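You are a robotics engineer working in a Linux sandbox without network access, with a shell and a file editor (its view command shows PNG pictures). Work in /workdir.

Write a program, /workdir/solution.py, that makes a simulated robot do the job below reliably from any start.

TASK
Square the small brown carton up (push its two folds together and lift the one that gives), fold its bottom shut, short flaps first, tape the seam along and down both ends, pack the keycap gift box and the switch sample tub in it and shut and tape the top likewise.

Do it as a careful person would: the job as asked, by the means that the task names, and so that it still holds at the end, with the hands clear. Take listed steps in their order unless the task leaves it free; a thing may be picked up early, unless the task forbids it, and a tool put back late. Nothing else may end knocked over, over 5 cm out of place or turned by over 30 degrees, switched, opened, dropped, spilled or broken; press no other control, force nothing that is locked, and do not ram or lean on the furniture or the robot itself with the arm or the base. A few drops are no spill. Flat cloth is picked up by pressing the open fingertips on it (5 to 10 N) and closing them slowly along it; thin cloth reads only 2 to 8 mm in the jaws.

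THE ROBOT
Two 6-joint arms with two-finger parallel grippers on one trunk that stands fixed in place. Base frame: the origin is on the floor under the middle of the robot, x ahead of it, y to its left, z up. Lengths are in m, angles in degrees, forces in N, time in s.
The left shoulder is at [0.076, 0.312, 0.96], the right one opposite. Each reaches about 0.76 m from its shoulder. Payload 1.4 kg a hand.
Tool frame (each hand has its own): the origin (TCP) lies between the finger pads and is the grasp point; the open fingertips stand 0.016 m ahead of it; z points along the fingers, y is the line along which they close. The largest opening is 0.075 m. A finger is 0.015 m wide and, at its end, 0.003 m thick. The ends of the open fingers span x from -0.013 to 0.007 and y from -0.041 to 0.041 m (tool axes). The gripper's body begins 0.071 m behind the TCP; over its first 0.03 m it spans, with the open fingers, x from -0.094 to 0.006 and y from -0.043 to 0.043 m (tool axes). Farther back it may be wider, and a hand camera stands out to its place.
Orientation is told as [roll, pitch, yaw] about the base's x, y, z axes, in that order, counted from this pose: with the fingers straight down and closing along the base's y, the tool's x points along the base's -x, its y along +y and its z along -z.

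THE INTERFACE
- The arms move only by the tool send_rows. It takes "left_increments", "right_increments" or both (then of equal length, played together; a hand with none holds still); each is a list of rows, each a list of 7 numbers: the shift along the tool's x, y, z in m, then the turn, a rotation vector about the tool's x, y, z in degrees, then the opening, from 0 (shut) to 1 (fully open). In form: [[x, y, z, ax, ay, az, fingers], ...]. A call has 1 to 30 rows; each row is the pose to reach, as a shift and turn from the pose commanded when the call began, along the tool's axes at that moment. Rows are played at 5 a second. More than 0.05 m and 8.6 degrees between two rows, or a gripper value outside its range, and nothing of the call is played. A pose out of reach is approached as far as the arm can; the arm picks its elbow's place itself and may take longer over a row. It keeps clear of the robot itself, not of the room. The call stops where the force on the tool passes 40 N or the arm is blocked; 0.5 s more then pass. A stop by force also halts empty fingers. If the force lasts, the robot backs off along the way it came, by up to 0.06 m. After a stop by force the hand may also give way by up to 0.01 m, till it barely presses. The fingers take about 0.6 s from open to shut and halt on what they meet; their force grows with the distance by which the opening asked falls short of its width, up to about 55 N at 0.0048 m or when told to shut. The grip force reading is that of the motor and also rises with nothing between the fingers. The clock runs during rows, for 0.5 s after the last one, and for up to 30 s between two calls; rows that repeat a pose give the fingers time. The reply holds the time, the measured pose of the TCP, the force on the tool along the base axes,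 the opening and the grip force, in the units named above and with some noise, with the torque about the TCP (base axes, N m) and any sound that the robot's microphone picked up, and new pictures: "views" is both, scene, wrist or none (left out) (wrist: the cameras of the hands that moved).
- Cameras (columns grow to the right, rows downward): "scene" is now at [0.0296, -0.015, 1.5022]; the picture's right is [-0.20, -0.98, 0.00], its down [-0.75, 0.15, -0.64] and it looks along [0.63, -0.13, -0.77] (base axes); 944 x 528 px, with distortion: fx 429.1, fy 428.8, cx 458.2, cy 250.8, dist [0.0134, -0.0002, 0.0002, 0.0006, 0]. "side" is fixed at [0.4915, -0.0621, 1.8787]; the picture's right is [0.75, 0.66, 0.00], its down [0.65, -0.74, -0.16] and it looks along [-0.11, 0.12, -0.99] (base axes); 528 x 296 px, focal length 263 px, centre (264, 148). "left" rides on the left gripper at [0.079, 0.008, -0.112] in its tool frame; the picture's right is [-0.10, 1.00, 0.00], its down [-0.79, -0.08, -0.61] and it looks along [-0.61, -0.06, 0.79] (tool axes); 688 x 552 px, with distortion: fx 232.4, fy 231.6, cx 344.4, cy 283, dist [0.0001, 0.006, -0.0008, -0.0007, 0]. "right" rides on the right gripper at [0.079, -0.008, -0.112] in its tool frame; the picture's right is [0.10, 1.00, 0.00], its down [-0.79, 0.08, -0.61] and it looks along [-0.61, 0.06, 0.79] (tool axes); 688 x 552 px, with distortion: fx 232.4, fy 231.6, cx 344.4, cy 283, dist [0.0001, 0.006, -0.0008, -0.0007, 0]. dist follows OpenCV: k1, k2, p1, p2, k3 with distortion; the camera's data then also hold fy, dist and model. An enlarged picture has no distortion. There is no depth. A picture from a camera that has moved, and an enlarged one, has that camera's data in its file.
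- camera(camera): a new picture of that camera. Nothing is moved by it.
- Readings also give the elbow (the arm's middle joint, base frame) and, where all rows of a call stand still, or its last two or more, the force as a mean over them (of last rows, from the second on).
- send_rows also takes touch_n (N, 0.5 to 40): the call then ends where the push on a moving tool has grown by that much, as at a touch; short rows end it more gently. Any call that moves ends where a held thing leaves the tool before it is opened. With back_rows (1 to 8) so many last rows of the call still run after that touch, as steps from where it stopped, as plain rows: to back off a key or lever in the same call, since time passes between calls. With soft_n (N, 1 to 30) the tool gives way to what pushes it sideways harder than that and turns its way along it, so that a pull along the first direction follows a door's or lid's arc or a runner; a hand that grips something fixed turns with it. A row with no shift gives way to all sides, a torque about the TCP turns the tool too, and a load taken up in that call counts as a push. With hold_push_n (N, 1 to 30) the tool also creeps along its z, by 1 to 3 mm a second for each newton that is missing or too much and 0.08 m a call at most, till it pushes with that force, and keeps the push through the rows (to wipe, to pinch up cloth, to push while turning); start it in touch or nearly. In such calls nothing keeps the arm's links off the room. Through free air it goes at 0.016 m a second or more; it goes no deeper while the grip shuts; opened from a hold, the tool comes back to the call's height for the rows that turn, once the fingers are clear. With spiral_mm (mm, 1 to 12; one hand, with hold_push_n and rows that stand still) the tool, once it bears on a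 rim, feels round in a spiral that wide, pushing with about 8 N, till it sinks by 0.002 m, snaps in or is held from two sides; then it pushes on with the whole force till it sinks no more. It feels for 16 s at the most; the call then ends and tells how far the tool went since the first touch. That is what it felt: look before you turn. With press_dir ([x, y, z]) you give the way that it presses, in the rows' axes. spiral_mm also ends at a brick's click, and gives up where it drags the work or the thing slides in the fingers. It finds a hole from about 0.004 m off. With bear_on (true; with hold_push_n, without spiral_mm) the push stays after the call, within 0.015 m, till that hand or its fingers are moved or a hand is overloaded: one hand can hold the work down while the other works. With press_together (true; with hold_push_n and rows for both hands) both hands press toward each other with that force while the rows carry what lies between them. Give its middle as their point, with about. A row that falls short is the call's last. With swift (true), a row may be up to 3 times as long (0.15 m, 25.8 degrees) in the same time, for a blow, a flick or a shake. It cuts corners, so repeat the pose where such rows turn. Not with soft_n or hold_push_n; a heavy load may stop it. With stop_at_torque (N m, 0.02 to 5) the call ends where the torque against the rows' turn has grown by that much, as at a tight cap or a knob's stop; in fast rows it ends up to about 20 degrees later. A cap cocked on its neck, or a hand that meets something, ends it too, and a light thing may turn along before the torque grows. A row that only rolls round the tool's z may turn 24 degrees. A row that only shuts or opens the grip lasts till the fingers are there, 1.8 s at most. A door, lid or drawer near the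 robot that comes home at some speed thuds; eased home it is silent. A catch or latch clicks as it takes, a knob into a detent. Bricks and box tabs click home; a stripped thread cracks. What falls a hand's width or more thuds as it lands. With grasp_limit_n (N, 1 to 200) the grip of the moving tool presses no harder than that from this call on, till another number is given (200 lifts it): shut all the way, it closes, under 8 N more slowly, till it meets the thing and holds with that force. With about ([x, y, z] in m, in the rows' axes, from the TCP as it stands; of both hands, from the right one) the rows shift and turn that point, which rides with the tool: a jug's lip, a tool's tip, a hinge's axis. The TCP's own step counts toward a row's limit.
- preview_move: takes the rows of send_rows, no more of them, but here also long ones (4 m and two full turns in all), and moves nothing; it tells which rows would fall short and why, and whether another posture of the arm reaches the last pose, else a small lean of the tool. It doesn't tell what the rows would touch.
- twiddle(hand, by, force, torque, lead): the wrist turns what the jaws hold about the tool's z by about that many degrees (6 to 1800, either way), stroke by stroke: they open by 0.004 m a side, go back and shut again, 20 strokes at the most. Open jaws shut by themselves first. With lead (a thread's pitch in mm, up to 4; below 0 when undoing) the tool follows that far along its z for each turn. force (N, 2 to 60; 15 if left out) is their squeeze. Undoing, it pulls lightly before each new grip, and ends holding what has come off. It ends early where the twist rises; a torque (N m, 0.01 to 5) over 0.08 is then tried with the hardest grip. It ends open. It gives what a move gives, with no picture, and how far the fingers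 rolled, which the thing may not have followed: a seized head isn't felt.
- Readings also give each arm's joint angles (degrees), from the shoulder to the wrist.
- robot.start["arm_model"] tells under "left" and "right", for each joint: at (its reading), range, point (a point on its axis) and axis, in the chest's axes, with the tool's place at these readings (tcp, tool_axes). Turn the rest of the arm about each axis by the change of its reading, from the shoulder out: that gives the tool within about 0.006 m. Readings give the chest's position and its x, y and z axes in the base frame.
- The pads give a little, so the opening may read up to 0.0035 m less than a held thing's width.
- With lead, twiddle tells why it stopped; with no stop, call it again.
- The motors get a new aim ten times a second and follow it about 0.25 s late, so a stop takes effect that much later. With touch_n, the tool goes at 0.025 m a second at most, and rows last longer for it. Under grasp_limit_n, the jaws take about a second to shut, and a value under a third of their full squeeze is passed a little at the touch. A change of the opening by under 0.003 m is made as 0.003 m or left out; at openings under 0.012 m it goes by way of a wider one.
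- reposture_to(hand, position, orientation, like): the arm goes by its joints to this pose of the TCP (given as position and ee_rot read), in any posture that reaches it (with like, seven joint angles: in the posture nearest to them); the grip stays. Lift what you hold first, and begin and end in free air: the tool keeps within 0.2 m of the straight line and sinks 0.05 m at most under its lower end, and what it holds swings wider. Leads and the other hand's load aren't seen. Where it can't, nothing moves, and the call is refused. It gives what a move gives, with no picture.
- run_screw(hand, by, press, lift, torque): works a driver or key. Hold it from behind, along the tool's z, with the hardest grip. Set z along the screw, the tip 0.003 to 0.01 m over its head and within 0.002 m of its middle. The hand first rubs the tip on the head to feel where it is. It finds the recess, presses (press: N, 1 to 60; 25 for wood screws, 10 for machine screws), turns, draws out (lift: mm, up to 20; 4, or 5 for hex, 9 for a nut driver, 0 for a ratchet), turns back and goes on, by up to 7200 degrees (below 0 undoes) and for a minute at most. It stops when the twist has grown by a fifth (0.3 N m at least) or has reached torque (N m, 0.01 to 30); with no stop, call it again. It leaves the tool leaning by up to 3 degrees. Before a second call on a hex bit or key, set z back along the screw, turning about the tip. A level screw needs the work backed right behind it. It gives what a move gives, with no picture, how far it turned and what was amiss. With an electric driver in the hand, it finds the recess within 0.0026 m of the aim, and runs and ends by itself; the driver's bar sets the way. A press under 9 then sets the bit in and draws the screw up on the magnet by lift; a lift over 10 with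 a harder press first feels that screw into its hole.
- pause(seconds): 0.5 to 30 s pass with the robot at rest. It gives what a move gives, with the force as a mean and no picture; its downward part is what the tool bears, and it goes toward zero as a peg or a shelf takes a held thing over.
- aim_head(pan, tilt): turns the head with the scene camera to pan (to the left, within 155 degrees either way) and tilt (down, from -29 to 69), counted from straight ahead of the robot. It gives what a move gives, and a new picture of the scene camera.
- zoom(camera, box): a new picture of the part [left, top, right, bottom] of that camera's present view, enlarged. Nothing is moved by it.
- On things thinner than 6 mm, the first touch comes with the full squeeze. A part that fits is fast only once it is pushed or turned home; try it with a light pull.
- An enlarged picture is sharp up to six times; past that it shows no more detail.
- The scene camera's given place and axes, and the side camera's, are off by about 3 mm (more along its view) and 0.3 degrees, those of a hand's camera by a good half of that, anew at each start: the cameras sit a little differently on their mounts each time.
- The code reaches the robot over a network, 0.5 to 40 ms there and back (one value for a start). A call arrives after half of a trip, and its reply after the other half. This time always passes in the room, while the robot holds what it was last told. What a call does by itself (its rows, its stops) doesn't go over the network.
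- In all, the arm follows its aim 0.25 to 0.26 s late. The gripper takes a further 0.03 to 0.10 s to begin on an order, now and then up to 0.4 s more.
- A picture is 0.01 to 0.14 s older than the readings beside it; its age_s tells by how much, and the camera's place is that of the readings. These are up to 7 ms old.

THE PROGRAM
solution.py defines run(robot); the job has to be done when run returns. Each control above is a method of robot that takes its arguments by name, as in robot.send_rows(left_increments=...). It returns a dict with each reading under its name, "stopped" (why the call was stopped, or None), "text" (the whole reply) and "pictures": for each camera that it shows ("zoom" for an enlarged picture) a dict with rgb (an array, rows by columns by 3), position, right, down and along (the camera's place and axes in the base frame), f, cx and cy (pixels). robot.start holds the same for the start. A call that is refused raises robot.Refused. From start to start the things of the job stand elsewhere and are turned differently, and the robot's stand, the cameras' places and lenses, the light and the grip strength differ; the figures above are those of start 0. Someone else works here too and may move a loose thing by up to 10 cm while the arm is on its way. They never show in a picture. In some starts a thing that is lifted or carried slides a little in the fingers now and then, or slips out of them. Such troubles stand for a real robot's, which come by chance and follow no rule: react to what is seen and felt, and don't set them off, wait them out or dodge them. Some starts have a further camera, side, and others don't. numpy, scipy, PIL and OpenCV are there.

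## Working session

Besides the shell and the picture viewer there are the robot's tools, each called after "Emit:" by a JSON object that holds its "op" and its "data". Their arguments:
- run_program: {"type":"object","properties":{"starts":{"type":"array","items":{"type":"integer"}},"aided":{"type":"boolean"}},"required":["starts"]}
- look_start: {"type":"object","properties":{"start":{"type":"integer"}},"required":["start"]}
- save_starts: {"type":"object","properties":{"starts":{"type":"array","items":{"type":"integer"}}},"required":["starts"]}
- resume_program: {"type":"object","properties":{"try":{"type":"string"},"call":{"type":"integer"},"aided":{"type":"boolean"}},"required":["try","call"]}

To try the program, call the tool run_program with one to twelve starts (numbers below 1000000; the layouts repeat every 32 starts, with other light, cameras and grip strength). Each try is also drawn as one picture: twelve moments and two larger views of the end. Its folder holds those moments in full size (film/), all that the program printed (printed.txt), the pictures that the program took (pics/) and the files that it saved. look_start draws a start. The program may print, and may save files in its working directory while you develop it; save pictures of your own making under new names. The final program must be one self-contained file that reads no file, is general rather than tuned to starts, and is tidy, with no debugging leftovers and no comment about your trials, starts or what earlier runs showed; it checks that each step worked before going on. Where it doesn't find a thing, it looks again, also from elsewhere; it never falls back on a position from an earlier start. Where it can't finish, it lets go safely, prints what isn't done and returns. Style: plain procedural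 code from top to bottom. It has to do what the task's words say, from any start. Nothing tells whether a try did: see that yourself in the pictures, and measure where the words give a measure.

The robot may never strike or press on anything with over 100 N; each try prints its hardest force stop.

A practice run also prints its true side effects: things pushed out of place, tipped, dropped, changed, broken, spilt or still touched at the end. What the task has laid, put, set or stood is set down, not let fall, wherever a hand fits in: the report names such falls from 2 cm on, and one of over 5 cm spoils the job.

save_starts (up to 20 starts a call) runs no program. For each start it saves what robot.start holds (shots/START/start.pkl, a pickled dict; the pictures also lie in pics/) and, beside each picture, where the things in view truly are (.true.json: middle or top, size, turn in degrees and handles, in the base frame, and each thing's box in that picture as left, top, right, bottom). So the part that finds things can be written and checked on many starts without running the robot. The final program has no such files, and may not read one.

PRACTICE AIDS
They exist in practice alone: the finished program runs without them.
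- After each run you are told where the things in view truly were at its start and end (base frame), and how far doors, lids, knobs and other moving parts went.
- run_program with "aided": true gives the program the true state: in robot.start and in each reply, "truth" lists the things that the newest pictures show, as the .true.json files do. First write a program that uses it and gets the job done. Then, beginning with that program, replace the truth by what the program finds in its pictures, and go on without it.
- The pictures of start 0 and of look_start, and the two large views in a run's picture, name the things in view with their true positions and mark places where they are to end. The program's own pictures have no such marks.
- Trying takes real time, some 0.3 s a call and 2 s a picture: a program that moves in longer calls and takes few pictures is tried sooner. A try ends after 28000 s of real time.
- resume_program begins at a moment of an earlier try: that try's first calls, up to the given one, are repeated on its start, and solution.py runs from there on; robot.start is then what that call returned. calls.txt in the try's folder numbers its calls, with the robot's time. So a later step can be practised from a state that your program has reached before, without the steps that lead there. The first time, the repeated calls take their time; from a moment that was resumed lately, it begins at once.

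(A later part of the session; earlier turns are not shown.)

```bash
cd /workdir; cp -r src tmp/src_107; cat src/a_base.py
```

```text
"""Squares a flat carton up, tapes its bottom, packs two things in it and tapes its top.

Lengths are in m, angles in degrees, forces in N. All places are those that the scene camera
sees; each arm is first calibrated against that camera. A pose is (position, axes, opening).
"""
import itertools
from types import SimpleNamespace

import cv2
import numpy as np
from scipy.spatial.transform import Rotation

HANDS = ('left', 'right')
SIDE = {'left': 1, 'right': -1}
UP = np.array([0., 0., 1.])
FINGERS_DOWN = np.diag([-1., 1., -1.])
TABLE = 0.74                    # height of the table top
FREE_DEPTH = 0.345              # from the table's edge to the leaflet stands

# The carton: half spacings of its walls, their height, the flaps' length, the board's thickness.
HALF_LENGTH, HALF_WIDTH, HEIGHT, FLAP, BOARD = 0.1118, 0.0768, 0.101, 0.075, 0.0035
SIZE = {'gift box': (0.11, 0.052, 0.036), 'tub': (0.053, 0.053, 0.042), 'gun': (0.307, 0.125, 0.058)}

# The arms: joint ranges and joint stiffness (N m per degree).
LOW = np.array([-148., -88, 2, -88, 2, -118])
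HIGH = np.array([173., 118, 175, 88, 178, 118])
STIFFNESS = np.array([4.5, 4, 4, 0.18, 0.19, 0.18])

S = SimpleNamespace()           # what is known of the robot and the table


class Trouble(Exception):
    """A step did not do what it should."""


def check(good, complaint):
    if not good:
        raise Trouble(complaint)


# ---------------------------------------------------------------- geometry

def vec(*values):
    return np.array(values, float)


def unit(v):
    return v / np.linalg.norm(v)


def sin(a):
    return np.sin(np.radians(a))


def cos(a):
    return np.cos(np.radians(a))


def rx(a):
    c, s = cos(a), sin(a)
    return np.array([[1, 0, 0], [0, c, -s], [0, s, c]])


def ry(a):
    c, s = cos(a), sin(a)
    return np.array([[c, 0, s], [0, 1, 0], [-s, 0, c]])


def rz(a):
    c, s = cos(a), sin(a)
    return np.array([[c, -s, 0], [s, c, 0], [0, 0, 1]])


def turn_by(rotvec):
    return Rotation.from_rotvec(rotvec, degrees=True).as_matrix()


def turn_of(R):
    return Rotation.from_matrix(R).as_rotvec(degrees=True)


def rpy(roll, pitch, yaw):
    return rz(yaw) @ ry(pitch) @ rx(roll) @ FINGERS_DOWN


def heading(a):
    return vec(cos(a), sin(a), 0)


def bearing(v):
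    return np.degrees(np.arctan2(v[1], v[0]))


def wrap(a, period=360):
    return (a + period / 2) % period - period / 2


def axes(z, x):
    """Axes with this z, and with x as near to the given one as may be."""
    z = unit(z)
    x = unit(x - z * (x @ z))
    return np.column_stack([x, np.cross(z, x), z])


def at(thing, z):
    return vec(thing.x, thing.y, z)


def changed(thing, **values):
    return SimpleNamespace(**{**vars(thing), **values})


# ---------------------------------------------------------------- the arms

def shoulder(hand):
    return vec(0.06, 0.3 * SIDE[hand], 0.96)


def drawn_pose(hand, q):
    """The tool's pose at these joint angles, for an arm that is just as drawn."""
    s = -SIDE[hand]
    upper, fore, pitch = 90 - q[1], 103.76 - q[1] - q[2], q[1] + q[2] + q[3] - 90
    wrist = vec(0.02 + 0.264 * cos(upper) + 0.2522 * cos(fore) + 0.074 * cos(pitch), 0,
                0.264 * sin(upper) + 0.2522 * sin(fore) - 0.074 * sin(pitch))
    B = rz(s * q[0]) @ ry(pitch) @ rz(s * (90 - q[4]))
    R = axes(B[:, 0], B @ vec(0, sin(s * q[5]), -cos(s * q[5])))
    return shoulder(hand) + rz(s * q[0]) @ wrist + R @ vec(0.044, 0, 0.1664), R


def drawn_angles(hand, p, R):
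    """The inverse of drawn_pose; a pose too far off gives an elbow angle below its range."""
    s = -SIDE[hand]
    wrist = p - R @ vec(0.044, 0, 0.1664) - shoulder(hand)
    Q = rz(bearing(wrist)).T @ R
    side = np.degrees(np.arcsin(np.clip(Q[1, 2], -1, 1)))
    pitch = wrap(bearing((Q[0, 2], -Q[2, 2])) - 65) + 65
    a, b = np.hypot(*wrist[:2]) - 0.074 * cos(pitch) - 0.02, wrist[2] + 0.074 * sin(pitch)
    d = np.clip(np.hypot(a, b), 0.02, 0.516)
    q1 = 90 - bearing((a, b)) - np.degrees(np.arccos((0.264**2 + d * d - 0.2522**2) / (0.528 * d)))
    q2 = 193.76 - np.degrees(np.arccos((0.264**2 + 0.2522**2 - d * d) / (0.528 * 0.2522)))
    q2 -= 1000 * max(0, np.hypot(a, b) - d)
    x = (ry(pitch) @ rz(side)).T @ Q[:, 0]
    return vec(s * bearing(wrist), q1, q2, pitch - q1 - q2 + 90, 90 - s * side, s * bearing((-x[2], x[1])))


def pose_at(hand, q):
    """The tool's true pose at these joint readings."""
    p, R = drawn_pose(hand, q + S.error[hand][:6])
    return p + S.error[hand][6:9], R


def angles(hand, pose):
    """The joint readings at which the tool truly has this pose."""
    return drawn_angles(hand, pose[0] - S.error[hand][6:9], pose[1]) - S.error[hand][:6]


def margin(hand, *poses):
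    """Least angle that the poses leave to a joint's end or to the stretched elbow."""
    q = np.array([angles(hand, pose) for pose in poses])
    return min((q - LOW).min(), (HIGH - q).min(), q[:, 2].min() - 20)


def jacobian(hand, q):
    """Shift (m) and turn (degrees) of the tool for one degree of each joint."""
    p, R = pose_at(hand, q)
    near = [pose_at(hand, q + 0.01 * step) for step in np.eye(6)]
    return 100 * np.column_stack([np.r_[p1 - p, turn_of(R1 @ R.T)] for p1, R1 in near])


def loaded(hand, pose, *loads):
    """What to command so that the soft arm stands at the pose while it exerts (force, point) loads."""
    q = angles(hand, pose)
    wrench = sum(np.r_[np.degrees(force), np.cross(point - pose[0], force)] for force, point in loads)
    return (*pose_at(hand, q + jacobian(hand, q).T @ wrench / STIFFNESS), pose[2])


def fingertips(hand, tip, R, force=np.zeros(3), opening=0):
    """The pose that has the fingertips at tip, pushing with this force."""
    return loaded(hand, (tip - 0.016 * R[:, 2], R, opening), (force, tip))


def leaned(hand, tip, R, spare=12):
    """R, leant away from the shoulder by as little as brings the fingertips well within reach."""
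    axis = unit(np.cross(tip - shoulder(hand), UP))

    def reaches(lean):
        Q = turn_by(lean * axis) @ R
        q = angles(hand, (tip - 0.016 * Q[:, 2], Q))
        return q[2] > 20 + spare and q[3] < HIGH[3] - spare / 2

    if reaches(0):
        return R
    least, most = 0, 60
    for _ in range(9):
        lean = (least + most) / 2
        least, most = (least, lean) if reaches(lean) else (lean, most)
    return turn_by(most * axis) @ R


def shifted(pose, by=0, back=0, opening=None):
    """The pose moved by a vector and drawn back along the fingers."""
    return pose[0] + by - back * pose[1][:, 2], pose[1], pose[2] if opening is None else opening


def raised(hand, pose, by):
    """The pose so much higher, leant as far as is needed to reach it."""
    p, R, opening = pose
    return p + by * UP, leaned(hand, p + by * UP + 0.016 * R[:, 2], R, 8), opening


def reading(hand):
    return np.array(S.reply[hand + '_position']), rpy(*S.reply[hand + '_ee_rot'])


def tool(hand):
    return pose_at(hand, drawn_angles(hand, *reading(hand)))


def tip_of(hand):
    p, R = tool(hand)
    return p + 0.016 * R[:, 2]


def jaws(hand):
    return S.reply[hand + '_opening']


# ---------------------------------------------------------------- moving

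def call(control, **arguments):
    try:
        reply = getattr(S.robot, control)(**arguments)
    except S.robot.Refused as refusal:
        raise Trouble(f'{control} was refused: {refusal}')
    if 'left_position' in reply:
        S.reply = reply
    S.heard += str(reply.get('heard'))
    return reply


def aim_of(hand):
    """The pose last commanded."""
    return (*pose_at(hand, drawn_angles(hand, *S.sent[hand])), S.opening[hand])


def send(rows, **options):
    """Plays rows of poses, as many for each hand."""
    for hand in rows:
        check(margin(hand, *rows[hand]) > -1, f'the {hand} hand cannot reach')
    for first in range(0, len(next(iter(rows.values()))), 30):
        increments, ends = {}, {}
        for hand in rows:
            p0, R0 = S.sent[hand]
            poses = [(*drawn_pose(hand, angles(hand, pose)), pose[2]) for pose in rows[hand][first:first + 30]]
            increments[hand + '_increments'] = [np.r_[R0.T @ (p - p0), turn_of(R0.T @ R), np.clip(opening, 0, 1)].tolist() for p, R, opening in poses]
            ends[hand] = poses[-1]
        reply = call('send_rows', **increments, **options)
        for hand, (p, R, opening) in ends.items():
            S.sent[hand], S.opening[hand] = (p, R), opening
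        if reply['stopped']:
            S.sent = {hand: reading(hand) for hand in HANDS}
            raise Trouble(f"a move was stopped ({reply['stopped']})")
        for hand in rows:
            if hand + ' hand out of reach' in reply['text']:
                (p, R), goal = reading(hand), S.sent[hand][0]
                near = np.linalg.norm(p - goal) < 0.015
                S.sent[hand] = goal if near else p, R
                check(near, f'the {hand} hand fell short')


def move(ways, step=0.03, turn=7, **options):
    """Moves one hand or both, in step, along straight lines through their lists of poses."""
    rows = {hand: [] for hand in ways}
    for goals in zip(*ways.values()):
        legs = [((rows[hand] or [aim_of(hand)])[-1], goal) for hand, goal in zip(ways, goals)]
        count = 1 + int(max(max(np.linalg.norm(b[0] - a[0]) / step,
                                np.linalg.norm(turn_of(b[1] @ a[1].T)) / turn) for a, b in legs))
        for hand, (a, b) in zip(ways, legs):
            rows[hand] += [(a[0] + k * (b[0] - a[0]), turn_by(k * turn_of(b[1] @ a[1].T)) @ a[1],
                            a[2] + k * (b[2] - a[2])) for k in np.arange(1, count + 1) / count]
    send(rows, **options)


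def set_jaws(hand, opening, **options):
    send({hand: [shifted(aim_of(hand), opening=opening)]}, **options)


def balls(hand, pose, laden=True):
    """Balls (x, y, z, radius) that stand for the hand, what it holds and the arm."""
    p, R, opening = pose
    half = 0.0375 * opening
    own = [(-0.044, 0, -0.125, 0.036), (0.085, 0, -0.118, 0.02), (0.055, 0, -0.125, 0.01), (0.025, 0, -0.132, 0.01)]
    for s in (-1, 1):
        own += [(-0.003, s * (half + 0.0015), 0.014, 0.002)] + [(x, s * 0.035, -0.086, 0.018) for x in (-0.008, -0.044, -0.08)]
        own += [(x, s * min(0.043, half + 0.003 + 0.02 * k), 0.016 - 0.087 * k, 0)
                for k in (0.3, 0.6, 1) for x in (0.006, -0.013 - 0.081 * k)]
    own = np.array(own + (S.load[hand] if laden else []))
    q = angles(hand, pose)
    fore, pitch = 103.76 - q[1] - q[2], q[1] + q[2] + q[3] - 90
    elbow = vec(0.02 + 0.264 * sin(q[1]), 0, 0.264 * cos(q[1]))
    wrist = elbow + 0.2522 * vec(cos(fore), 0, sin(fore))
    bend = elbow + 0.06 * vec(cos(fore + 76), 0, sin(fore + 76))
    arm = [(*(wrist + ry(pitch) @ vec(0.074, 0, z)), 0.041) for z in (0, 0.05)] + [(*elbow, 0.055)]
    arm += [(*(bend + k * (wrist - bend)), 0.043) for k in np.linspace(0, 1, 7)]
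    arm = np.array(arm + [(*(k * elbow), 0.042) for k in (0.5, 0.67, 0.83)])
    return np.vstack([np.c_[p + own[:, :3] @ R.T, own[:, 3]],
                      np.c_[shoulder(hand) + arm[:, :3] @ rz(-SIDE[hand] * q[0]).T, arm[:, 3]]])


def gap_between(a, b):
    return (np.linalg.norm(a[:, None, :3] - b[None, :, :3], axis=2) - a[:, None, 3] - b[None, :, 3]).min()


def gap_to_block(a, middle, yaw, half):
    d = abs((a[:, :3] - middle) @ rz(yaw)) - half
    return (np.linalg.norm(np.maximum(d, 0), axis=1) + np.minimum(d.max(axis=1), 0) - a[:, 3]).min()


def block_of(name):
    """A block (middle, yaw, half size) round one of the things on the table."""
    thing = S.things[name]
    if name != 'carton':
        return at(thing, TABLE + SIZE[name][2] / 2), thing.yaw, np.array(SIZE[name]) / 2
    corners = np.vstack(carton_faces(thing)) @ rz(thing.yaw)
    return rz(thing.yaw) @ (corners.max(axis=0) + corners.min(axis=0)) / 2, thing.yaw, np.ptp(corners, axis=0) / 2


def blocks(but=()):
    """The table, the leaflet stands, the robot's plate and post, and the loose things."""
    low = max([S.edge + FREE_DEPTH] + [thing.x + 0.045 for thing in S.things.values()])
    steps = ((S.edge, 0.66, TABLE), (low, TABLE, 0.8), (low + 0.025, 0.8, 0.87), (S.edge + 0.395, 0.87, 0.965), (S.edge + 0.38, 0.965, 1.005))
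    fixed = [(vec(x + 0.5, 0, (foot + top) / 2), 0, vec(0.5, 2, (top - foot) / 2)) for x, foot, top in steps]
    fixed += [(vec(0, 0, 0.85), 0, vec(0.155, 0.41, 0.043)), (vec(-0.042, 0, 1.3), 0, vec(0.027, 0.027, 0.4))]
    return fixed + [block_of(name) for name in S.things if name not in but]


def other(hand):
    return HANDS[hand == 'left']


def travel(hand, goal, but=()):
    """Takes the hand to the goal by its joints, clear of the room and of the other arm."""
    check(margin(hand, goal) > 0, f'the {hand} hand cannot reach')
    start, obstacles, other_arm = aim_of(hand), blocks(but), balls(other(hand), aim_of(other(hand)))
    ends = [angles(hand, start), angles(hand, goal)]

    def clearance(pose):
        a = balls(hand, (*pose[:2], max(start[2], goal[2])))
        return min(gap_between(a, other_arm) - 0.02, *(gap_to_block(a, *block) for block in obstacles))

    tight = [(pose[0], clearance(pose) - 0.003) for pose in (start, goal)]

    def free(q0, q1):
        poses = (pose_at(hand, q) for q in np.linspace(q0, q1, int(abs(q1 - q0).max() / 4) + 2)[1:])
        return all(clearance(pose) > min(0.03, *(gap + 0.15 * np.linalg.norm(pose[0] - p) for p, gap in tight))
                   and margin(hand, pose) > -1 for pose in poses)

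    way = ends if free(*ends) else None
    trees, chance = [[ends[0]], [ends[1]]], np.random.default_rng(0)
    for i in range(400):
        if way is not None:
            break
        k = i % 2
        q = ends[k] + (0.3 + 0.01 * i) * (vec(0, -18, 4, 0, 0, 0) + chance.normal(size=6) * vec(10, 12, 15, 15, 12, 8))
        q = np.clip(q, np.maximum(LOW + 6, [-90, -90, 26, -90, 0, -180]), HIGH - 6)
        if free(ends[k], q):
            trees[k].append(q)
            way = next(([ends[k], q, far, ends[1 - k]][::1 - 2 * k] for far in trees[1 - k][:8] if free(q, far)), None)
    check(way is not None, f'there is no free way for the {hand} hand')
    rows = []
    for q0, q1 in zip(way, way[1:]):
        pace = max(np.linalg.norm((jacobian(hand, q) @ (q1 - q0) / vec(*[0.04] * 3, *[7.5] * 3)).reshape(2, 3), axis=1).max()
                   for q in np.linspace(q0, q1, 5))
        rows += [pose_at(hand, q) for q in np.linspace(q0, q1, int(pace) + 2)[1:]]
    send({hand: [(*pose, np.interp(i, [-1, min(2, len(rows) - 1)], [start[2], goal[2]])) for i, pose in enumerate(rows)]})
    if not S.load[hand] and np.linalg.norm(tool(hand)[0] - goal[0]) > 0.009:
        S.sent[hand] = reading(hand)
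        move({hand: [goal]}, step=0.01)


def park(*hands):
    """Takes the hands out of the scene camera's way."""
    for hand in hands:
        goal = vec(0.17, 0.58 * SIDE[hand], 1.03), rpy(0, -10, 65 * SIDE[hand]), S.opening[hand]
        if np.linalg.norm(aim_of(hand)[0] - goal[0]) > 0.03:
            travel(hand, goal)


def aside(hand):
    return SIDE[hand] * aim_of(hand)[0][1] > 0.39 and aim_of(hand)[0][2] > 1


def stand_by(*hands):
    """Takes the hands up and aside, clear of the carton."""
    for hand in hands:
        if not aside(hand):
            travel(hand, (vec(0.3, 0.42 * SIDE[hand], 1.02), rpy(0, -12, 15 * SIDE[hand]), S.opening[hand]))
```

```bash
cd /workdir; cat src/b_vision.py
```

```text
# ---------------------------------------------------------------- models of the things

FLAPS = ('far', 'left', 'near', 'right')
ROLLER, ROLL = vec(0.142, -0.050, 0), vec(0.036, 0.009, 0)      # in the gun's axes, from its middle

# Tints, log(red / green) and log(green / blue), counted from the table's, and their spread.
TINTS = {'card': (0.015, 0.05, 0.1), 'green': (-0.26, -0.03, 0.09),
         'white': (-0.16, -0.2, 0.07), 'teal': (-0.95, -0.2, 0.3)}


def carton_frame(carton):
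    """Middle and axes of the carton: x across it, y along it, z toward the flaps being worked on."""
    if carton.lying:
        return at(carton, TABLE + BOARD + 0.075 * sin(carton.shear)), rz(carton.yaw) @ ry(-90)
    return at(carton, TABLE + (0.053 if carton.sealed else 0.1265)), rz(carton.yaw)


def hinge(carton, flap):
    """The middle of a flap's crease and the way toward the carton's inside."""
    middle, M = carton_frame(carton)
    across, s = vec(sin(carton.shear), -cos(carton.shear), 0), 1 if flap in ('far', 'left') else -1
    if flap in ('far', 'near'):
        return middle + M @ (s * HALF_WIDTH * across + HEIGHT / 2 * UP), -s * M[:, 0]
    return middle + M @ vec(0, s * HALF_LENGTH, HEIGHT / 2 - 0.004), -s * M @ np.cross(UP, across)


def carton_faces(carton):
    """Inner and outer faces of the four walls and the eight flaps."""
    middle, M = carton_frame(carton)
    a, b = 0.075 * vec(sin(carton.shear), -cos(carton.shear), 0), vec(0, 0.11, 0)
    panels = []
    for flap, centre, along in zip(FLAPS, (a, b, -a, -b), (b, -a, -b, a)):
        out = unit(vec(along[1], -along[0], 0))
        centre, crease = centre + BOARD / 2 * out, HEIGHT / 2 - 0.004 * (flap in ('left', 'right'))
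        panels.append((centre - crease * UP, along, 2 * crease * UP, out))
        for up, angle in ((UP, getattr(carton, flap)), (-UP, 90 * carton.sealed)):
            c, s = cos(angle), sin(angle)
            panels.append((centre + crease * up, along - 0.0025 * unit(along), 0.076 * (c * up - s * out), c * out + s * up))
    foot, along, rise, out = np.array(panels).transpose(1, 0, 2)
    quads = np.stack([foot - along, foot + along, foot + along + rise, foot - along + rise], axis=1)
    return middle + np.concatenate([quads + s * BOARD / 2 * out[:, None] for s in (1, -1)]) @ M.T


def disc(middle, radius):
    return [middle + radius * heading(a) for a in np.arange(0, 360, 22.5)]


def model(name, thing):
    """The thing's faces (an array of flat polygons) and the tint that they should show."""
    if name == 'carton':
        return carton_faces(thing), 'card'
    corners = np.array([[-1, -1, 0], [1, -1, 0], [1, 1, 0], [-1, 1, 0]])
    if name == 'gift box':
        foot = corners * SIZE[name] / 2
        top = foot + SIZE[name][2] * UP
        faces, tint = [top] + [[foot[i - 1], foot[i], top[i], top[i - 1]] for i in range(4)], 'green'
    elif name == 'tub':
        faces, tint = [disc(SIZE[name][2] * UP, SIZE[name][0] / 2)], 'white'
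    else:
        grip = vec(-0.0895, -0.0155, 0.046) + corners * vec(0.0635, 0.01, 0)
        handle = np.vstack([np.linspace(grip[i - 1], grip[i], 4, endpoint=False) for i in range(4)])
        hub = disc(ROLL + 0.055 * UP, 0.0375)
        if thing.side < 0:      # upside down, its side plate covers most of the hub
            handle, hub = np.minimum(handle, (-0.037, 1, 0.04)), np.maximum(hub, (-1, 0.024, 0))
        faces, tint = np.array([handle, hub, disc(ROLLER + 0.057 * UP, 0.012)]) * vec(1, thing.side, 1), 'teal'
    return at(thing, TABLE) + np.array(faces) @ rz(thing.yaw).T, tint


# ---------------------------------------------------------------- seeing

def project(picture, points):
    d = points - picture['position']
    depth = np.maximum(d @ picture['along'], 0.01)
    x, y = np.clip(d @ picture['right'] / depth, -4, 4), np.clip(d @ picture['down'] / depth, -4, 4)
    if picture.get('dist') is not None:
        k1, k2, p1, p2, k3 = picture['dist']
        r2 = x * x + y * y
        gain = 1 + r2 * (k1 + r2 * (k2 + r2 * k3))
        x, y = x * gain + 2 * p1 * x * y + p2 * (r2 + 2 * x * x), y * gain + p1 * (r2 + 2 * y * y) + 2 * p2 * x * y
    return np.stack([picture['cx'] + picture['f'] * x, picture['cy'] + picture.get('fy', picture['f']) * y], axis=-1)


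def colours(picture, blur):
    """Brightness and the two tints, as logarithms."""
    red, green, blue = cv2.split(np.log(cv2.GaussianBlur(picture['rgb'].astype(np.float32), (0, 0), blur) + 4))
    return np.dstack([green, red - green, green - blue])


def lookup(image, uv):
    """Row and column of the pixels at uv; what is outside falls on the border."""
    return np.clip(uv[..., 1] + 0.5, 0, image.shape[0] - 1).astype(int), np.clip(uv[..., 0] + 0.5, 0, image.shape[1] - 1).astype(int)


def ground(xs, ys):
    return np.stack(np.meshgrid(xs, ys, [TABLE], indexing='ij'), axis=-1)[:, :, 0]


def studied(picture):
    """Adds to a picture the distance to the next edge of each of 12 directions, and its tints."""
    image = colours(picture, 1.0) * np.float32([1, 2, 2])
    gx, gy = (cv2.Sobel(image, cv2.CV_32F, *d, scale=1 / 8) for d in ((1, 0), (0, 1)))
    c2, s2 = (gx * gx - gy * gy).sum(axis=2), 2 * (gx * gy).sum(axis=2)
    strength, normal = np.hypot(c2, s2)**0.5, np.arctan2(s2, c2) / 2
    low = max(0.006, 2 * np.median(strength))
    edges = cv2.Canny(*(np.int16(4000 * strength * f(normal)) for f in (np.cos, np.sin)), 4000 * low, 8000 * low, L2gradient=True)
    way = np.degrees(normal) + 90
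    distance = [cv2.distanceTransform(np.uint8((edges == 0) | (abs(wrap(way - 15 * k, 180)) > 16)), cv2.DIST_L2, 3) for k in range(12)]
    tint = colours(picture, 2.0)[..., 1:]
    table = lookup(tint, project(picture, ground(S.edge + np.arange(0.02, FREE_DEPTH, 0.01), np.arange(-0.5, 0.4, 0.01))))
    wood = tint[table][(tint[table] > 0.06).all(axis=2) & (picture['shown'][table] > 0)]
    check(len(wood) > 10, 'the table is not to be seen')
    return {**picture, 'distance': np.dstack(distance), 'tint': tint - np.median(wood, axis=0)}


def likeness(picture, tint):
    """From -1 to 1: how well each pixel matches a tint."""
    if tint not in picture:
        d = picture['tint'] - np.float32(TINTS[tint][:2])
        picture[tint] = 2 * np.exp(-(d * d).sum(axis=2) / TINTS[tint][2]**2 / 2) - 1
    return picture[tint]


def samples(picture, faces, reach):
    """Visible points of the faces' edges (with direction and length) and insides (with area), in pixels."""
    eye, middle = picture['position'], faces.mean(axis=1)
    k = (np.arange(32 // faces.shape[1]) + 0.5)[:, None] / (32 // faces.shape[1])
    rim = faces[:, :, None] + k * (np.roll(faces, -1, axis=1) - faces)[:, :, None]
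    points = np.stack([middle[:, None, None] + part * (rim - middle[:, None, None]) for part in (1, 0.5, 0.87)])
    corner = project(picture, faces) @ [1, 1j]
    side = np.roll(corner, -1, axis=1) - corner
    area = abs(((corner - corner.mean(axis=1, keepdims=True)).conj() * side).imag) / 4
    rays = (points - eye).reshape(-1, 3)
    normal = np.cross(faces[:, 0] - middle, faces[:, 1] - middle)
    behind = abs(rays @ normal.T) > 1.001 * abs(((middle - eye) * normal).sum(axis=1))
    turn = (rays @ np.cross(faces - eye, np.roll(faces, -1, axis=1) - eye).transpose(1, 2, 0)) > 0
    seen = ~(behind & (turn.all(axis=0) | ~turn.any(axis=0))).any(axis=1).reshape(points.shape[:-1])
    side, area = (np.repeat(v[..., None] / len(k), len(k), axis=2) for v in (side, area))
    rim, side = rim[seen[0]], side[seen[0]] + 1e-6
    # Edges that fall on one another in the picture count as one.
    spot, length = np.complex64(project(picture, rim) @ [1, 1j]), abs(side)
    back = np.complex64(length / side)
    off = (spot - spot[:, None]) * back[:, None]
    i, j = np.nonzero((abs(off.imag) < 2.5 * reach) & (abs(off.real) < length.max(initial=0)))
    shared = np.clip((length[i] + length[j]) / 2 - abs(off.real[i, j]), 0, np.minimum(length[i], length[j]))
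    crowd = np.bincount(i, shared / (1 + (off.imag[i, j] / reach)**4) * (abs((back[i] / back[j]).imag) < 0.3), len(rim)) / length
    way = np.round(np.angle(side, deg=True) / 15).astype(int) % 12
    return (rim, way, length / crowd), (points[1:][seen[1:]], np.stack([area, area])[seen[1:]])


def agreement(picture, name, thing, reach, shifts=np.zeros((1, 3))):
    """For each shift of the thing: a score, the share that is in view, and how well its edges and its tint fit."""
    faces, tint = model(name, thing)
    (rim, way, length), (inside, area) = samples(picture, faces, reach)
    rim, inside = (lookup(picture['rgb'], project(picture, points + shifts[:, None])) for points in (rim, inside))
    on_rim, on_face = picture['shown'][rim] * length, picture['shown'][inside] * area
    edges = (on_rim / (1 + (picture['distance'][(*rim, way)] / reach)**2)).sum(axis=1)
    colour = (on_face * likeness(picture, tint)[inside]).sum(axis=1)
    on_rim, on_face = on_rim.sum(axis=1) + 1, on_face.sum(axis=1) + 1
    score = edges - 0.3 * on_rim + 1.5 * colour / np.sqrt(area.sum())
    return score, on_rim / length.sum(), edges / on_rim, (1 + colour / on_face) / 2


def altered(thing, key, value):
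    """The thing with one measure changed; the shear leaves the upper wall, which is best seen, in its place."""
    slide = 0.075 * (cos(value) - cos(thing.shear)) if key == 'shear' else 0
    x, y, _ = at(thing, 0) + slide * heading(thing.yaw + 90)
    return changed(thing, **{'x': x, 'y': y, key: value})


def refined(picture, name, thing, free, reaches):
    """Climbs to the best values of the thing's free measures."""
    pixel = np.linalg.norm(at(thing, TABLE) - picture['position']) / picture['f']
    lever = {'x': 1, 'y': 1, 'yaw': np.radians(SIZE.get(name, (0.25,))[0] / 2)}
    for reach in reaches:
        best = agreement(picture, name, thing, reach)[0][0]
        for _ in range(6):
            before = best
            for key in free:
                step = 0.4 * reach * pixel / lever.get(key, np.radians(FLAP))
                for s in (step, -step):
                    trial = altered(thing, key, getattr(thing, key) + s)
                    score = agreement(picture, name, trial, reach)[0][0]
                    if score > best:
                        thing, best = trial, score
                        break
            if best == before:
                break
    score, in_view, edges, colour = (v[0] for v in agreement(picture, name, thing, 2))
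    return changed(thing, score=score, in_view=in_view, edges=edges, colour=colour)


def fit(picture, name, guess, window, turn, spans={}):
    """The thing's best pose within a window (x, y) and a turn of the guess; spans has its other measures' ranges."""
    pixel = np.linalg.norm(at(guess, TABLE) - picture['position']) / picture['f']
    pitch = 0.01 if name == 'carton' else 0.006
    shifts = ground(*(np.arange(-(w // pitch), w // pitch + 1) * pitch for w in window)).reshape(-1, 3) * vec(1, 1, 0)
    trials = []
    shapes = [guess] + [changed(guess, shear=shear) for shear in np.arange(*spans.get('shear', (0, 0)), 8)]
    for shape, by in itertools.product(shapes, np.linspace(-turn, turn, 1 + 2 * int(turn / (8 if name == 'gift box' else 4)))):
        scores = agreement(picture, name, changed(shape, yaw=guess.yaw + by), 0.7 * pitch / pixel, shifts)[0]
        x, y, _ = at(guess, 0) + shifts[scores.argmax()]
        trials.append(changed(shape, x=x, y=y, yaw=guess.yaw + by, score=scores.max()))
    pose = ('x', 'y') + ('yaw',) * (turn > 0) + ('shear',) * ('shear' in spans)
    trials = [refined(picture, name, trial, pose, (5, 3)) for trial in sorted(trials, key=lambda t: -t.score)[:4]]
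    thing = max(trials, key=lambda t: t.score)
    for reach in (4, 2):
        for key, (low, high) in spans.items():
            trials = [altered(thing, key, value) for value in np.arange(low, high, reach)]
            thing = max(trials + [thing], key=lambda t: agreement(picture, name, t, reach)[0][0])
        thing = refined(picture, name, thing, dict.fromkeys(pose + tuple(spans)), (reach, reach / 2))
    return thing


def plain_to_see(name, thing):
    edges, colour = (0.38, 0.45) if name == 'carton' else (0.6, max(0.05, 0.93 - thing.edges))
    return thing.in_view > 0.4 and thing.edges > edges and thing.colour > colour


def table_edge(picture):
    """How far ahead the table begins: the farthest long step from its dark side up to its top."""
    xs = np.arange(0.2, 0.5, 0.001)
    light = colours(picture, 1.0)[lookup(picture['rgb'], project(picture, ground(xs, np.arange(-0.5, 0.5, 0.01))))][..., 0]
    steps = np.flatnonzero(np.percentile(light[6:] - light[:-6], 55, axis=1) > 0.25)
    check(len(steps), "the table's edge is not to be seen")
    return xs[steps[-1]]


def scene_picture(point, half):
    """An enlarged picture of the scene camera that reaches so far to either side of the point."""
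    height, width = S.head['rgb'].shape[:2]
    dx = min(width / 2, half * S.head['f'] / np.linalg.norm(point - S.head['position']))
    span = vec(dx, dx * height / width)
    middle = np.clip(project(S.head, point), span, vec(width, height) - span)
    picture = call('zoom', camera='scene', box=np.r_[middle - span, middle + span].tolist())['pictures']['zoom']
    shown = np.pad(np.ones(np.array(picture['rgb'].shape[:2]) - 6, np.uint8), 3)
    for hand in HANDS:
        arm = balls(hand, (*tool(hand), S.opening[hand]))
        spots = project(picture, arm[:, :3]).astype(np.int32)
        radii = (arm[:, 3] + 0.006) * picture['f'] / np.linalg.norm(arm[:, :3] - picture['position'], axis=1)
        cv2.fillConvexPoly(shown, cv2.convexHull(spots[:24]), 0)
        for spot, radius in zip(spots.tolist(), radii):
            cv2.circle(shown, spot, int(radius), 0, -1)
    return {**picture, 'shown': shown}


def wrist_picture(hand):
    """A picture of the hand's camera; what the hand itself covers does not count as shown."""
    picture = call('camera', camera=hand)['pictures'][hand]
    v, u = np.indices(np.array(picture['rgb'].shape[:2]) - 6)
    shown = (v < 235) | (abs(u - 344) > np.interp(v, [235, 350, 440, 470], [100, 215, 200, 140]))
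    return {**picture, 'shown': np.pad(np.uint8(shown), 3), 'reading': reading(hand)}


def corrected(hand, picture, slack=np.zeros(6)):
    """A wrist camera's picture with the camera where it truly was."""
    (p0, R0), error = picture['reading'], S.error[hand]
    p, R = pose_at(hand, drawn_angles(hand, p0, R0))
    p, R = p + slack[:3] + R @ error[9:12], turn_by(slack[3:] + np.r_[error[12:], 0]) @ R
    turned = {key: R @ R0.T @ picture[key] for key in ('right', 'down', 'along')}
    return {**picture, **turned, 'position': p + R @ R0.T @ (picture['position'] - p0), 'tool': p}


def sighting(name, hand=None, turn=16, **spans):
    """The thing as the scene camera or a hand's camera shows it near where it is believed to be, else None."""
    guess = S.things[name]
    picture = corrected(hand, wrist_picture(hand)) if hand else scene_picture(at(guess, TABLE + 0.05), 0.42)
    thing = fit(studied(picture), name, guess, (0.115, 0.115), {'tub': 0, 'gift box': 88}.get(name, turn), spans)
    return thing if plain_to_see(name, thing) else None


def fallen_gun():
    """The gun wherever it has fallen, however turned and on either side, else None."""
    middle = vec(S.edge + 0.22, -0.35, TABLE)
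    picture = studied(scene_picture(middle, 0.6))
    guesses = (SimpleNamespace(x=middle[0], y=middle[1], yaw=yaw, side=side) for yaw in (0, 180) for side in (1, -1))
    gun = max((fit(picture, 'gun', guess, (0.25, 0.35), 88) for guess in guesses), key=lambda gun: gun.score)
    return gun if plain_to_see('gun', gun) else None


def find(name, **spans):
    """Looks for a thing with the scene camera; failing that, again with the arms away, then with a hand's camera."""
    thing = sighting(name, **spans)
    if thing is None or thing.in_view < 0.6:
        park(*HANDS)
        thing = sighting(name, turn=48, **spans)
    if name == 'gun' and (thing is None or thing.edges < 0.68):
        thing = fallen_gun()
    if thing is None:
        hand = HANDS[int(S.things[name].y < 0)]
        way = bearing(at(S.things[name], 0) - shoulder(hand))
        travel(hand, (shoulder(hand) + 0.27 * heading(way) + 0.05 * UP, rpy(0, -8, way), S.opening[hand]))
        thing = sighting(name, hand, turn=48, **spans)
    check(thing, f'the {name} is not to be seen')
    S.things[name] = thing
    return thing


def seen_inside(carton, name, guess):
    """An item on the open carton's floor, as the scene camera shows it between the flaps, else None."""
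    picture = studied(scene_picture(at(carton, TABLE + 0.05), 0.42))
    mouth = project(picture, carton_faces(carton)[1:12:3, 2:].reshape(-1, 3)).astype(np.int32)
    picture['shown'] &= cv2.erode(cv2.fillConvexPoly(np.zeros_like(picture['shown']), cv2.convexHull(mouth), 1), np.ones((17, 17), np.uint8))
    picture['position'] = picture['position'] - 2 * BOARD * UP
    thing = max((fit(picture, name, guess, window, 8) for window in ((0, 0), (0.04, 0.04))), key=lambda thing: thing.edges)
    return thing if plain_to_see(name, thing) or thing.in_view > 0.25 and thing.edges > 0.8 else None


def recognise(*guesses):
    """Which of several guesses at the carton's shape and place the scene camera bears out best."""
    picture = studied(scene_picture(at(guesses[0], TABLE + 0.05), 0.42))
    S.things['carton'] = max((fit(picture, 'carton', guess, (0.115, 0.115), 24) for guess in guesses), key=lambda thing: thing.edges)
    return S.things['carton']


def apart(a, b):
    return np.hypot(a.x - b.x, a.y - b.y)


def check_unmoved(name):
    thing = sighting(name)
    if thing and apart(thing, S.things[name]) > 0.012:
        S.things[name] = thing
        raise Trouble(f'the {name} has been moved')


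# ---------------------------------------------------------------- calibrating the arms

def from_above(picture, points):
    """The picture laid onto a grid of points, and where it has something to show."""
    uv, rays = project(picture, points), points - picture['position']
    shown = (picture['shown'][lookup(picture['rgb'], uv)] > 0) & (-rays[..., 2] > 0.3 * np.linalg.norm(rays, axis=2))
    return cv2.remap(picture['colours'], np.float32(uv), None, cv2.INTER_LINEAR) * np.float32([1, 3, 2]), shown


def detail(image, shown):
    """The image's detail of a few pixels' size, with its contrast evened out."""
    weight = np.float32(shown)[..., None]

    def blur(a, size):
        a, w = (cv2.GaussianBlur(b, (0, 0), size).reshape(b.shape) for b in (a * weight, weight))
        return a / (w + 1e-4)

    band = blur(image, 1.6) - blur(image, 5)
    return band / np.sqrt(blur((band * band).sum(axis=2, keepdims=True), 7) + 0.0004)


def mismatch(view, points, seen, shown):
    """Normal equations for the shift and turn that lay a wrist picture on the scene camera's, and how well they match."""
    image, both = from_above(view, points)
    both &= shown
    a, b = detail(seen, both), detail(image, both)
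    use = cv2.erode(np.uint8(both), np.ones((5, 5), np.uint8)) > 0
    use[1::2] = False
    slope = np.stack(np.gradient(a + b, axis=(0, 1)), axis=3)[use] / (2 * (points[1, 0, 0] - points[0, 0, 0]))
    rays = (points[use] - view['position'])[:, None]
    moved = np.eye(6)[:, :3] + np.cross(np.radians(np.eye(6)[:, 3:]), (points[use] - view['tool'])[:, None])
    weight = 0.6 / (1 + cv2.GaussianBlur(((a - b)**2).sum(axis=2), (0, 0), 4)[use, None] / 0.3)
    J = (weight[..., None] * slope @ (moved - rays * moved[..., 2:] / rays[..., 2:])[..., :2].transpose(0, 2, 1)).reshape(-1, 6)
    a, b = a[use], b[use]
    return J.T @ J, J.T @ (weight * (b - a)).ravel(), (a * b).sum() / np.sqrt((a * a).sum() * (b * b).sum() + 1e-9)


def solve_error(hand, views, scene):
    """Finds the arm's error: joint offsets, shift, the camera's shift on its mount and a common tilt of the views.

    Each view has some slack of its own besides. Gives how well the pictures then match."""
    carton = S.things['carton']
    prior = 1 / np.repeat([0.7, 2.5, 4, 0.012, 0.002, 0.4], [3, 2, 1, 3, 3, 2])**2
    firmness, slack = np.diag(1 / np.repeat([0.001, 0.25], 3)**2), np.zeros((len(views), 6))
    links = [np.c_[jacobian(hand, drawn_angles(hand, *view['reading'])), np.eye(6)[:, :3],
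                   np.eye(6)[:, :3] @ view['reading'][1], np.eye(6)[:, 3:5]] for view in views]
    views, scene = [{**view, 'colours': colours(view, 0.6)} for view in views], {**scene, 'colours': colours(scene, 1.2)}
    for pitch in (0.012, 0.008, 0.005, 0.003, 0.002, 0.0013):
        points = ground(np.arange(S.edge - 0.04, S.edge + FREE_DEPTH, pitch), carton.y + np.arange(-0.3, 0.36, pitch))
        x, y, _ = ((points - at(carton, 0)) @ rz(carton.yaw)).transpose(2, 0, 1)
        on_carton = (abs(x) < 0.127) & (abs(y) < 0.186)
        points[..., 2] += on_carton * np.interp(y, [0.035, 0.185], [0.0125, 0.007])
        seen, shown = from_above(scene, points)
        shown &= on_carton | (points[..., 0] > S.edge + 0.004)
        for _ in range(8):
            H, g, match = map(np.array, zip(*(mismatch(corrected(hand, view, own), points, seen, shown)
                                              for view, own in zip(views, slack))))
            give, pull, T = np.linalg.inv(H + firmness), g - slack @ firmness, np.array(links)
            step = np.linalg.solve(np.einsum('vij,vik->jk', T, (H - H @ give @ H) @ T) + np.diag(prior),
                                   np.einsum('vij,vi->j', T, g - (H @ give @ pull[..., None])[..., 0]) - prior * S.error[hand])
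            slack += (give @ (pull[..., None] - H @ T @ step[:, None]))[..., 0]
            S.error[hand] = S.error[hand] + step
            if abs(step[:6]).max() < 25 * pitch:
                break
    return np.median(match)


def viewpoints(hand, count=8):
    """Poses, as unlike as may be, from which the hand's camera sees most of the flat carton."""
    carton, chance, poses = S.things['carton'], np.random.default_rng(0), []
    marks = at(carton, TABLE) + ground([-0.125, 0, 0.125], np.linspace(-0.185, 0.185, 5))[..., :2] @ rz(carton.yaw)[:, :2].T
    obstacles, other_arm = blocks(), balls(other(hand), aim_of(other(hand)))
    for _ in range(4000):
        p = chance.uniform((0.25, -0.3, 0.82), (0.5, 0.15, 1.0))
        R = rpy(chance.uniform(-45, 45), chance.uniform(-45, 10), bearing(p - shoulder(hand))) @ rz(chance.uniform(-100, 100))
        x, y, z = ((marks.reshape(-1, 3) - p) @ R - vec(0.079, 0, -0.112)).dot(ry(-37.6)).T
        if len(poses) < 50 and ((abs(y) < 1.4 * z) & (x < 1.1 * z) & (x > -0.2 * z - 0.5 * abs(y))).sum() > 8 and margin(hand, (p, R)) > 8:
            arm = balls(hand, (p, R, 1))
            if min(gap_between(arm, other_arm), *(gap_to_block(arm, *block) for block in obstacles)) > 0.06:
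                poses.append((p, R, 1))
    check(len(poses) > count, f'the {hand} hand has no view of the carton')
    q = np.array([angles(hand, pose) for pose in poses])
    unlike, chosen = np.linalg.norm((q[:, None] - q) * vec(2, 1.5, 1.5, 1, 1, 0.6), axis=2), [0]
    while len(chosen) < count:
        chosen.append(unlike[chosen].min(axis=0).argmax())
    return [poses[i] for i in sorted(chosen, key=lambda i: q[i, 5])]
```

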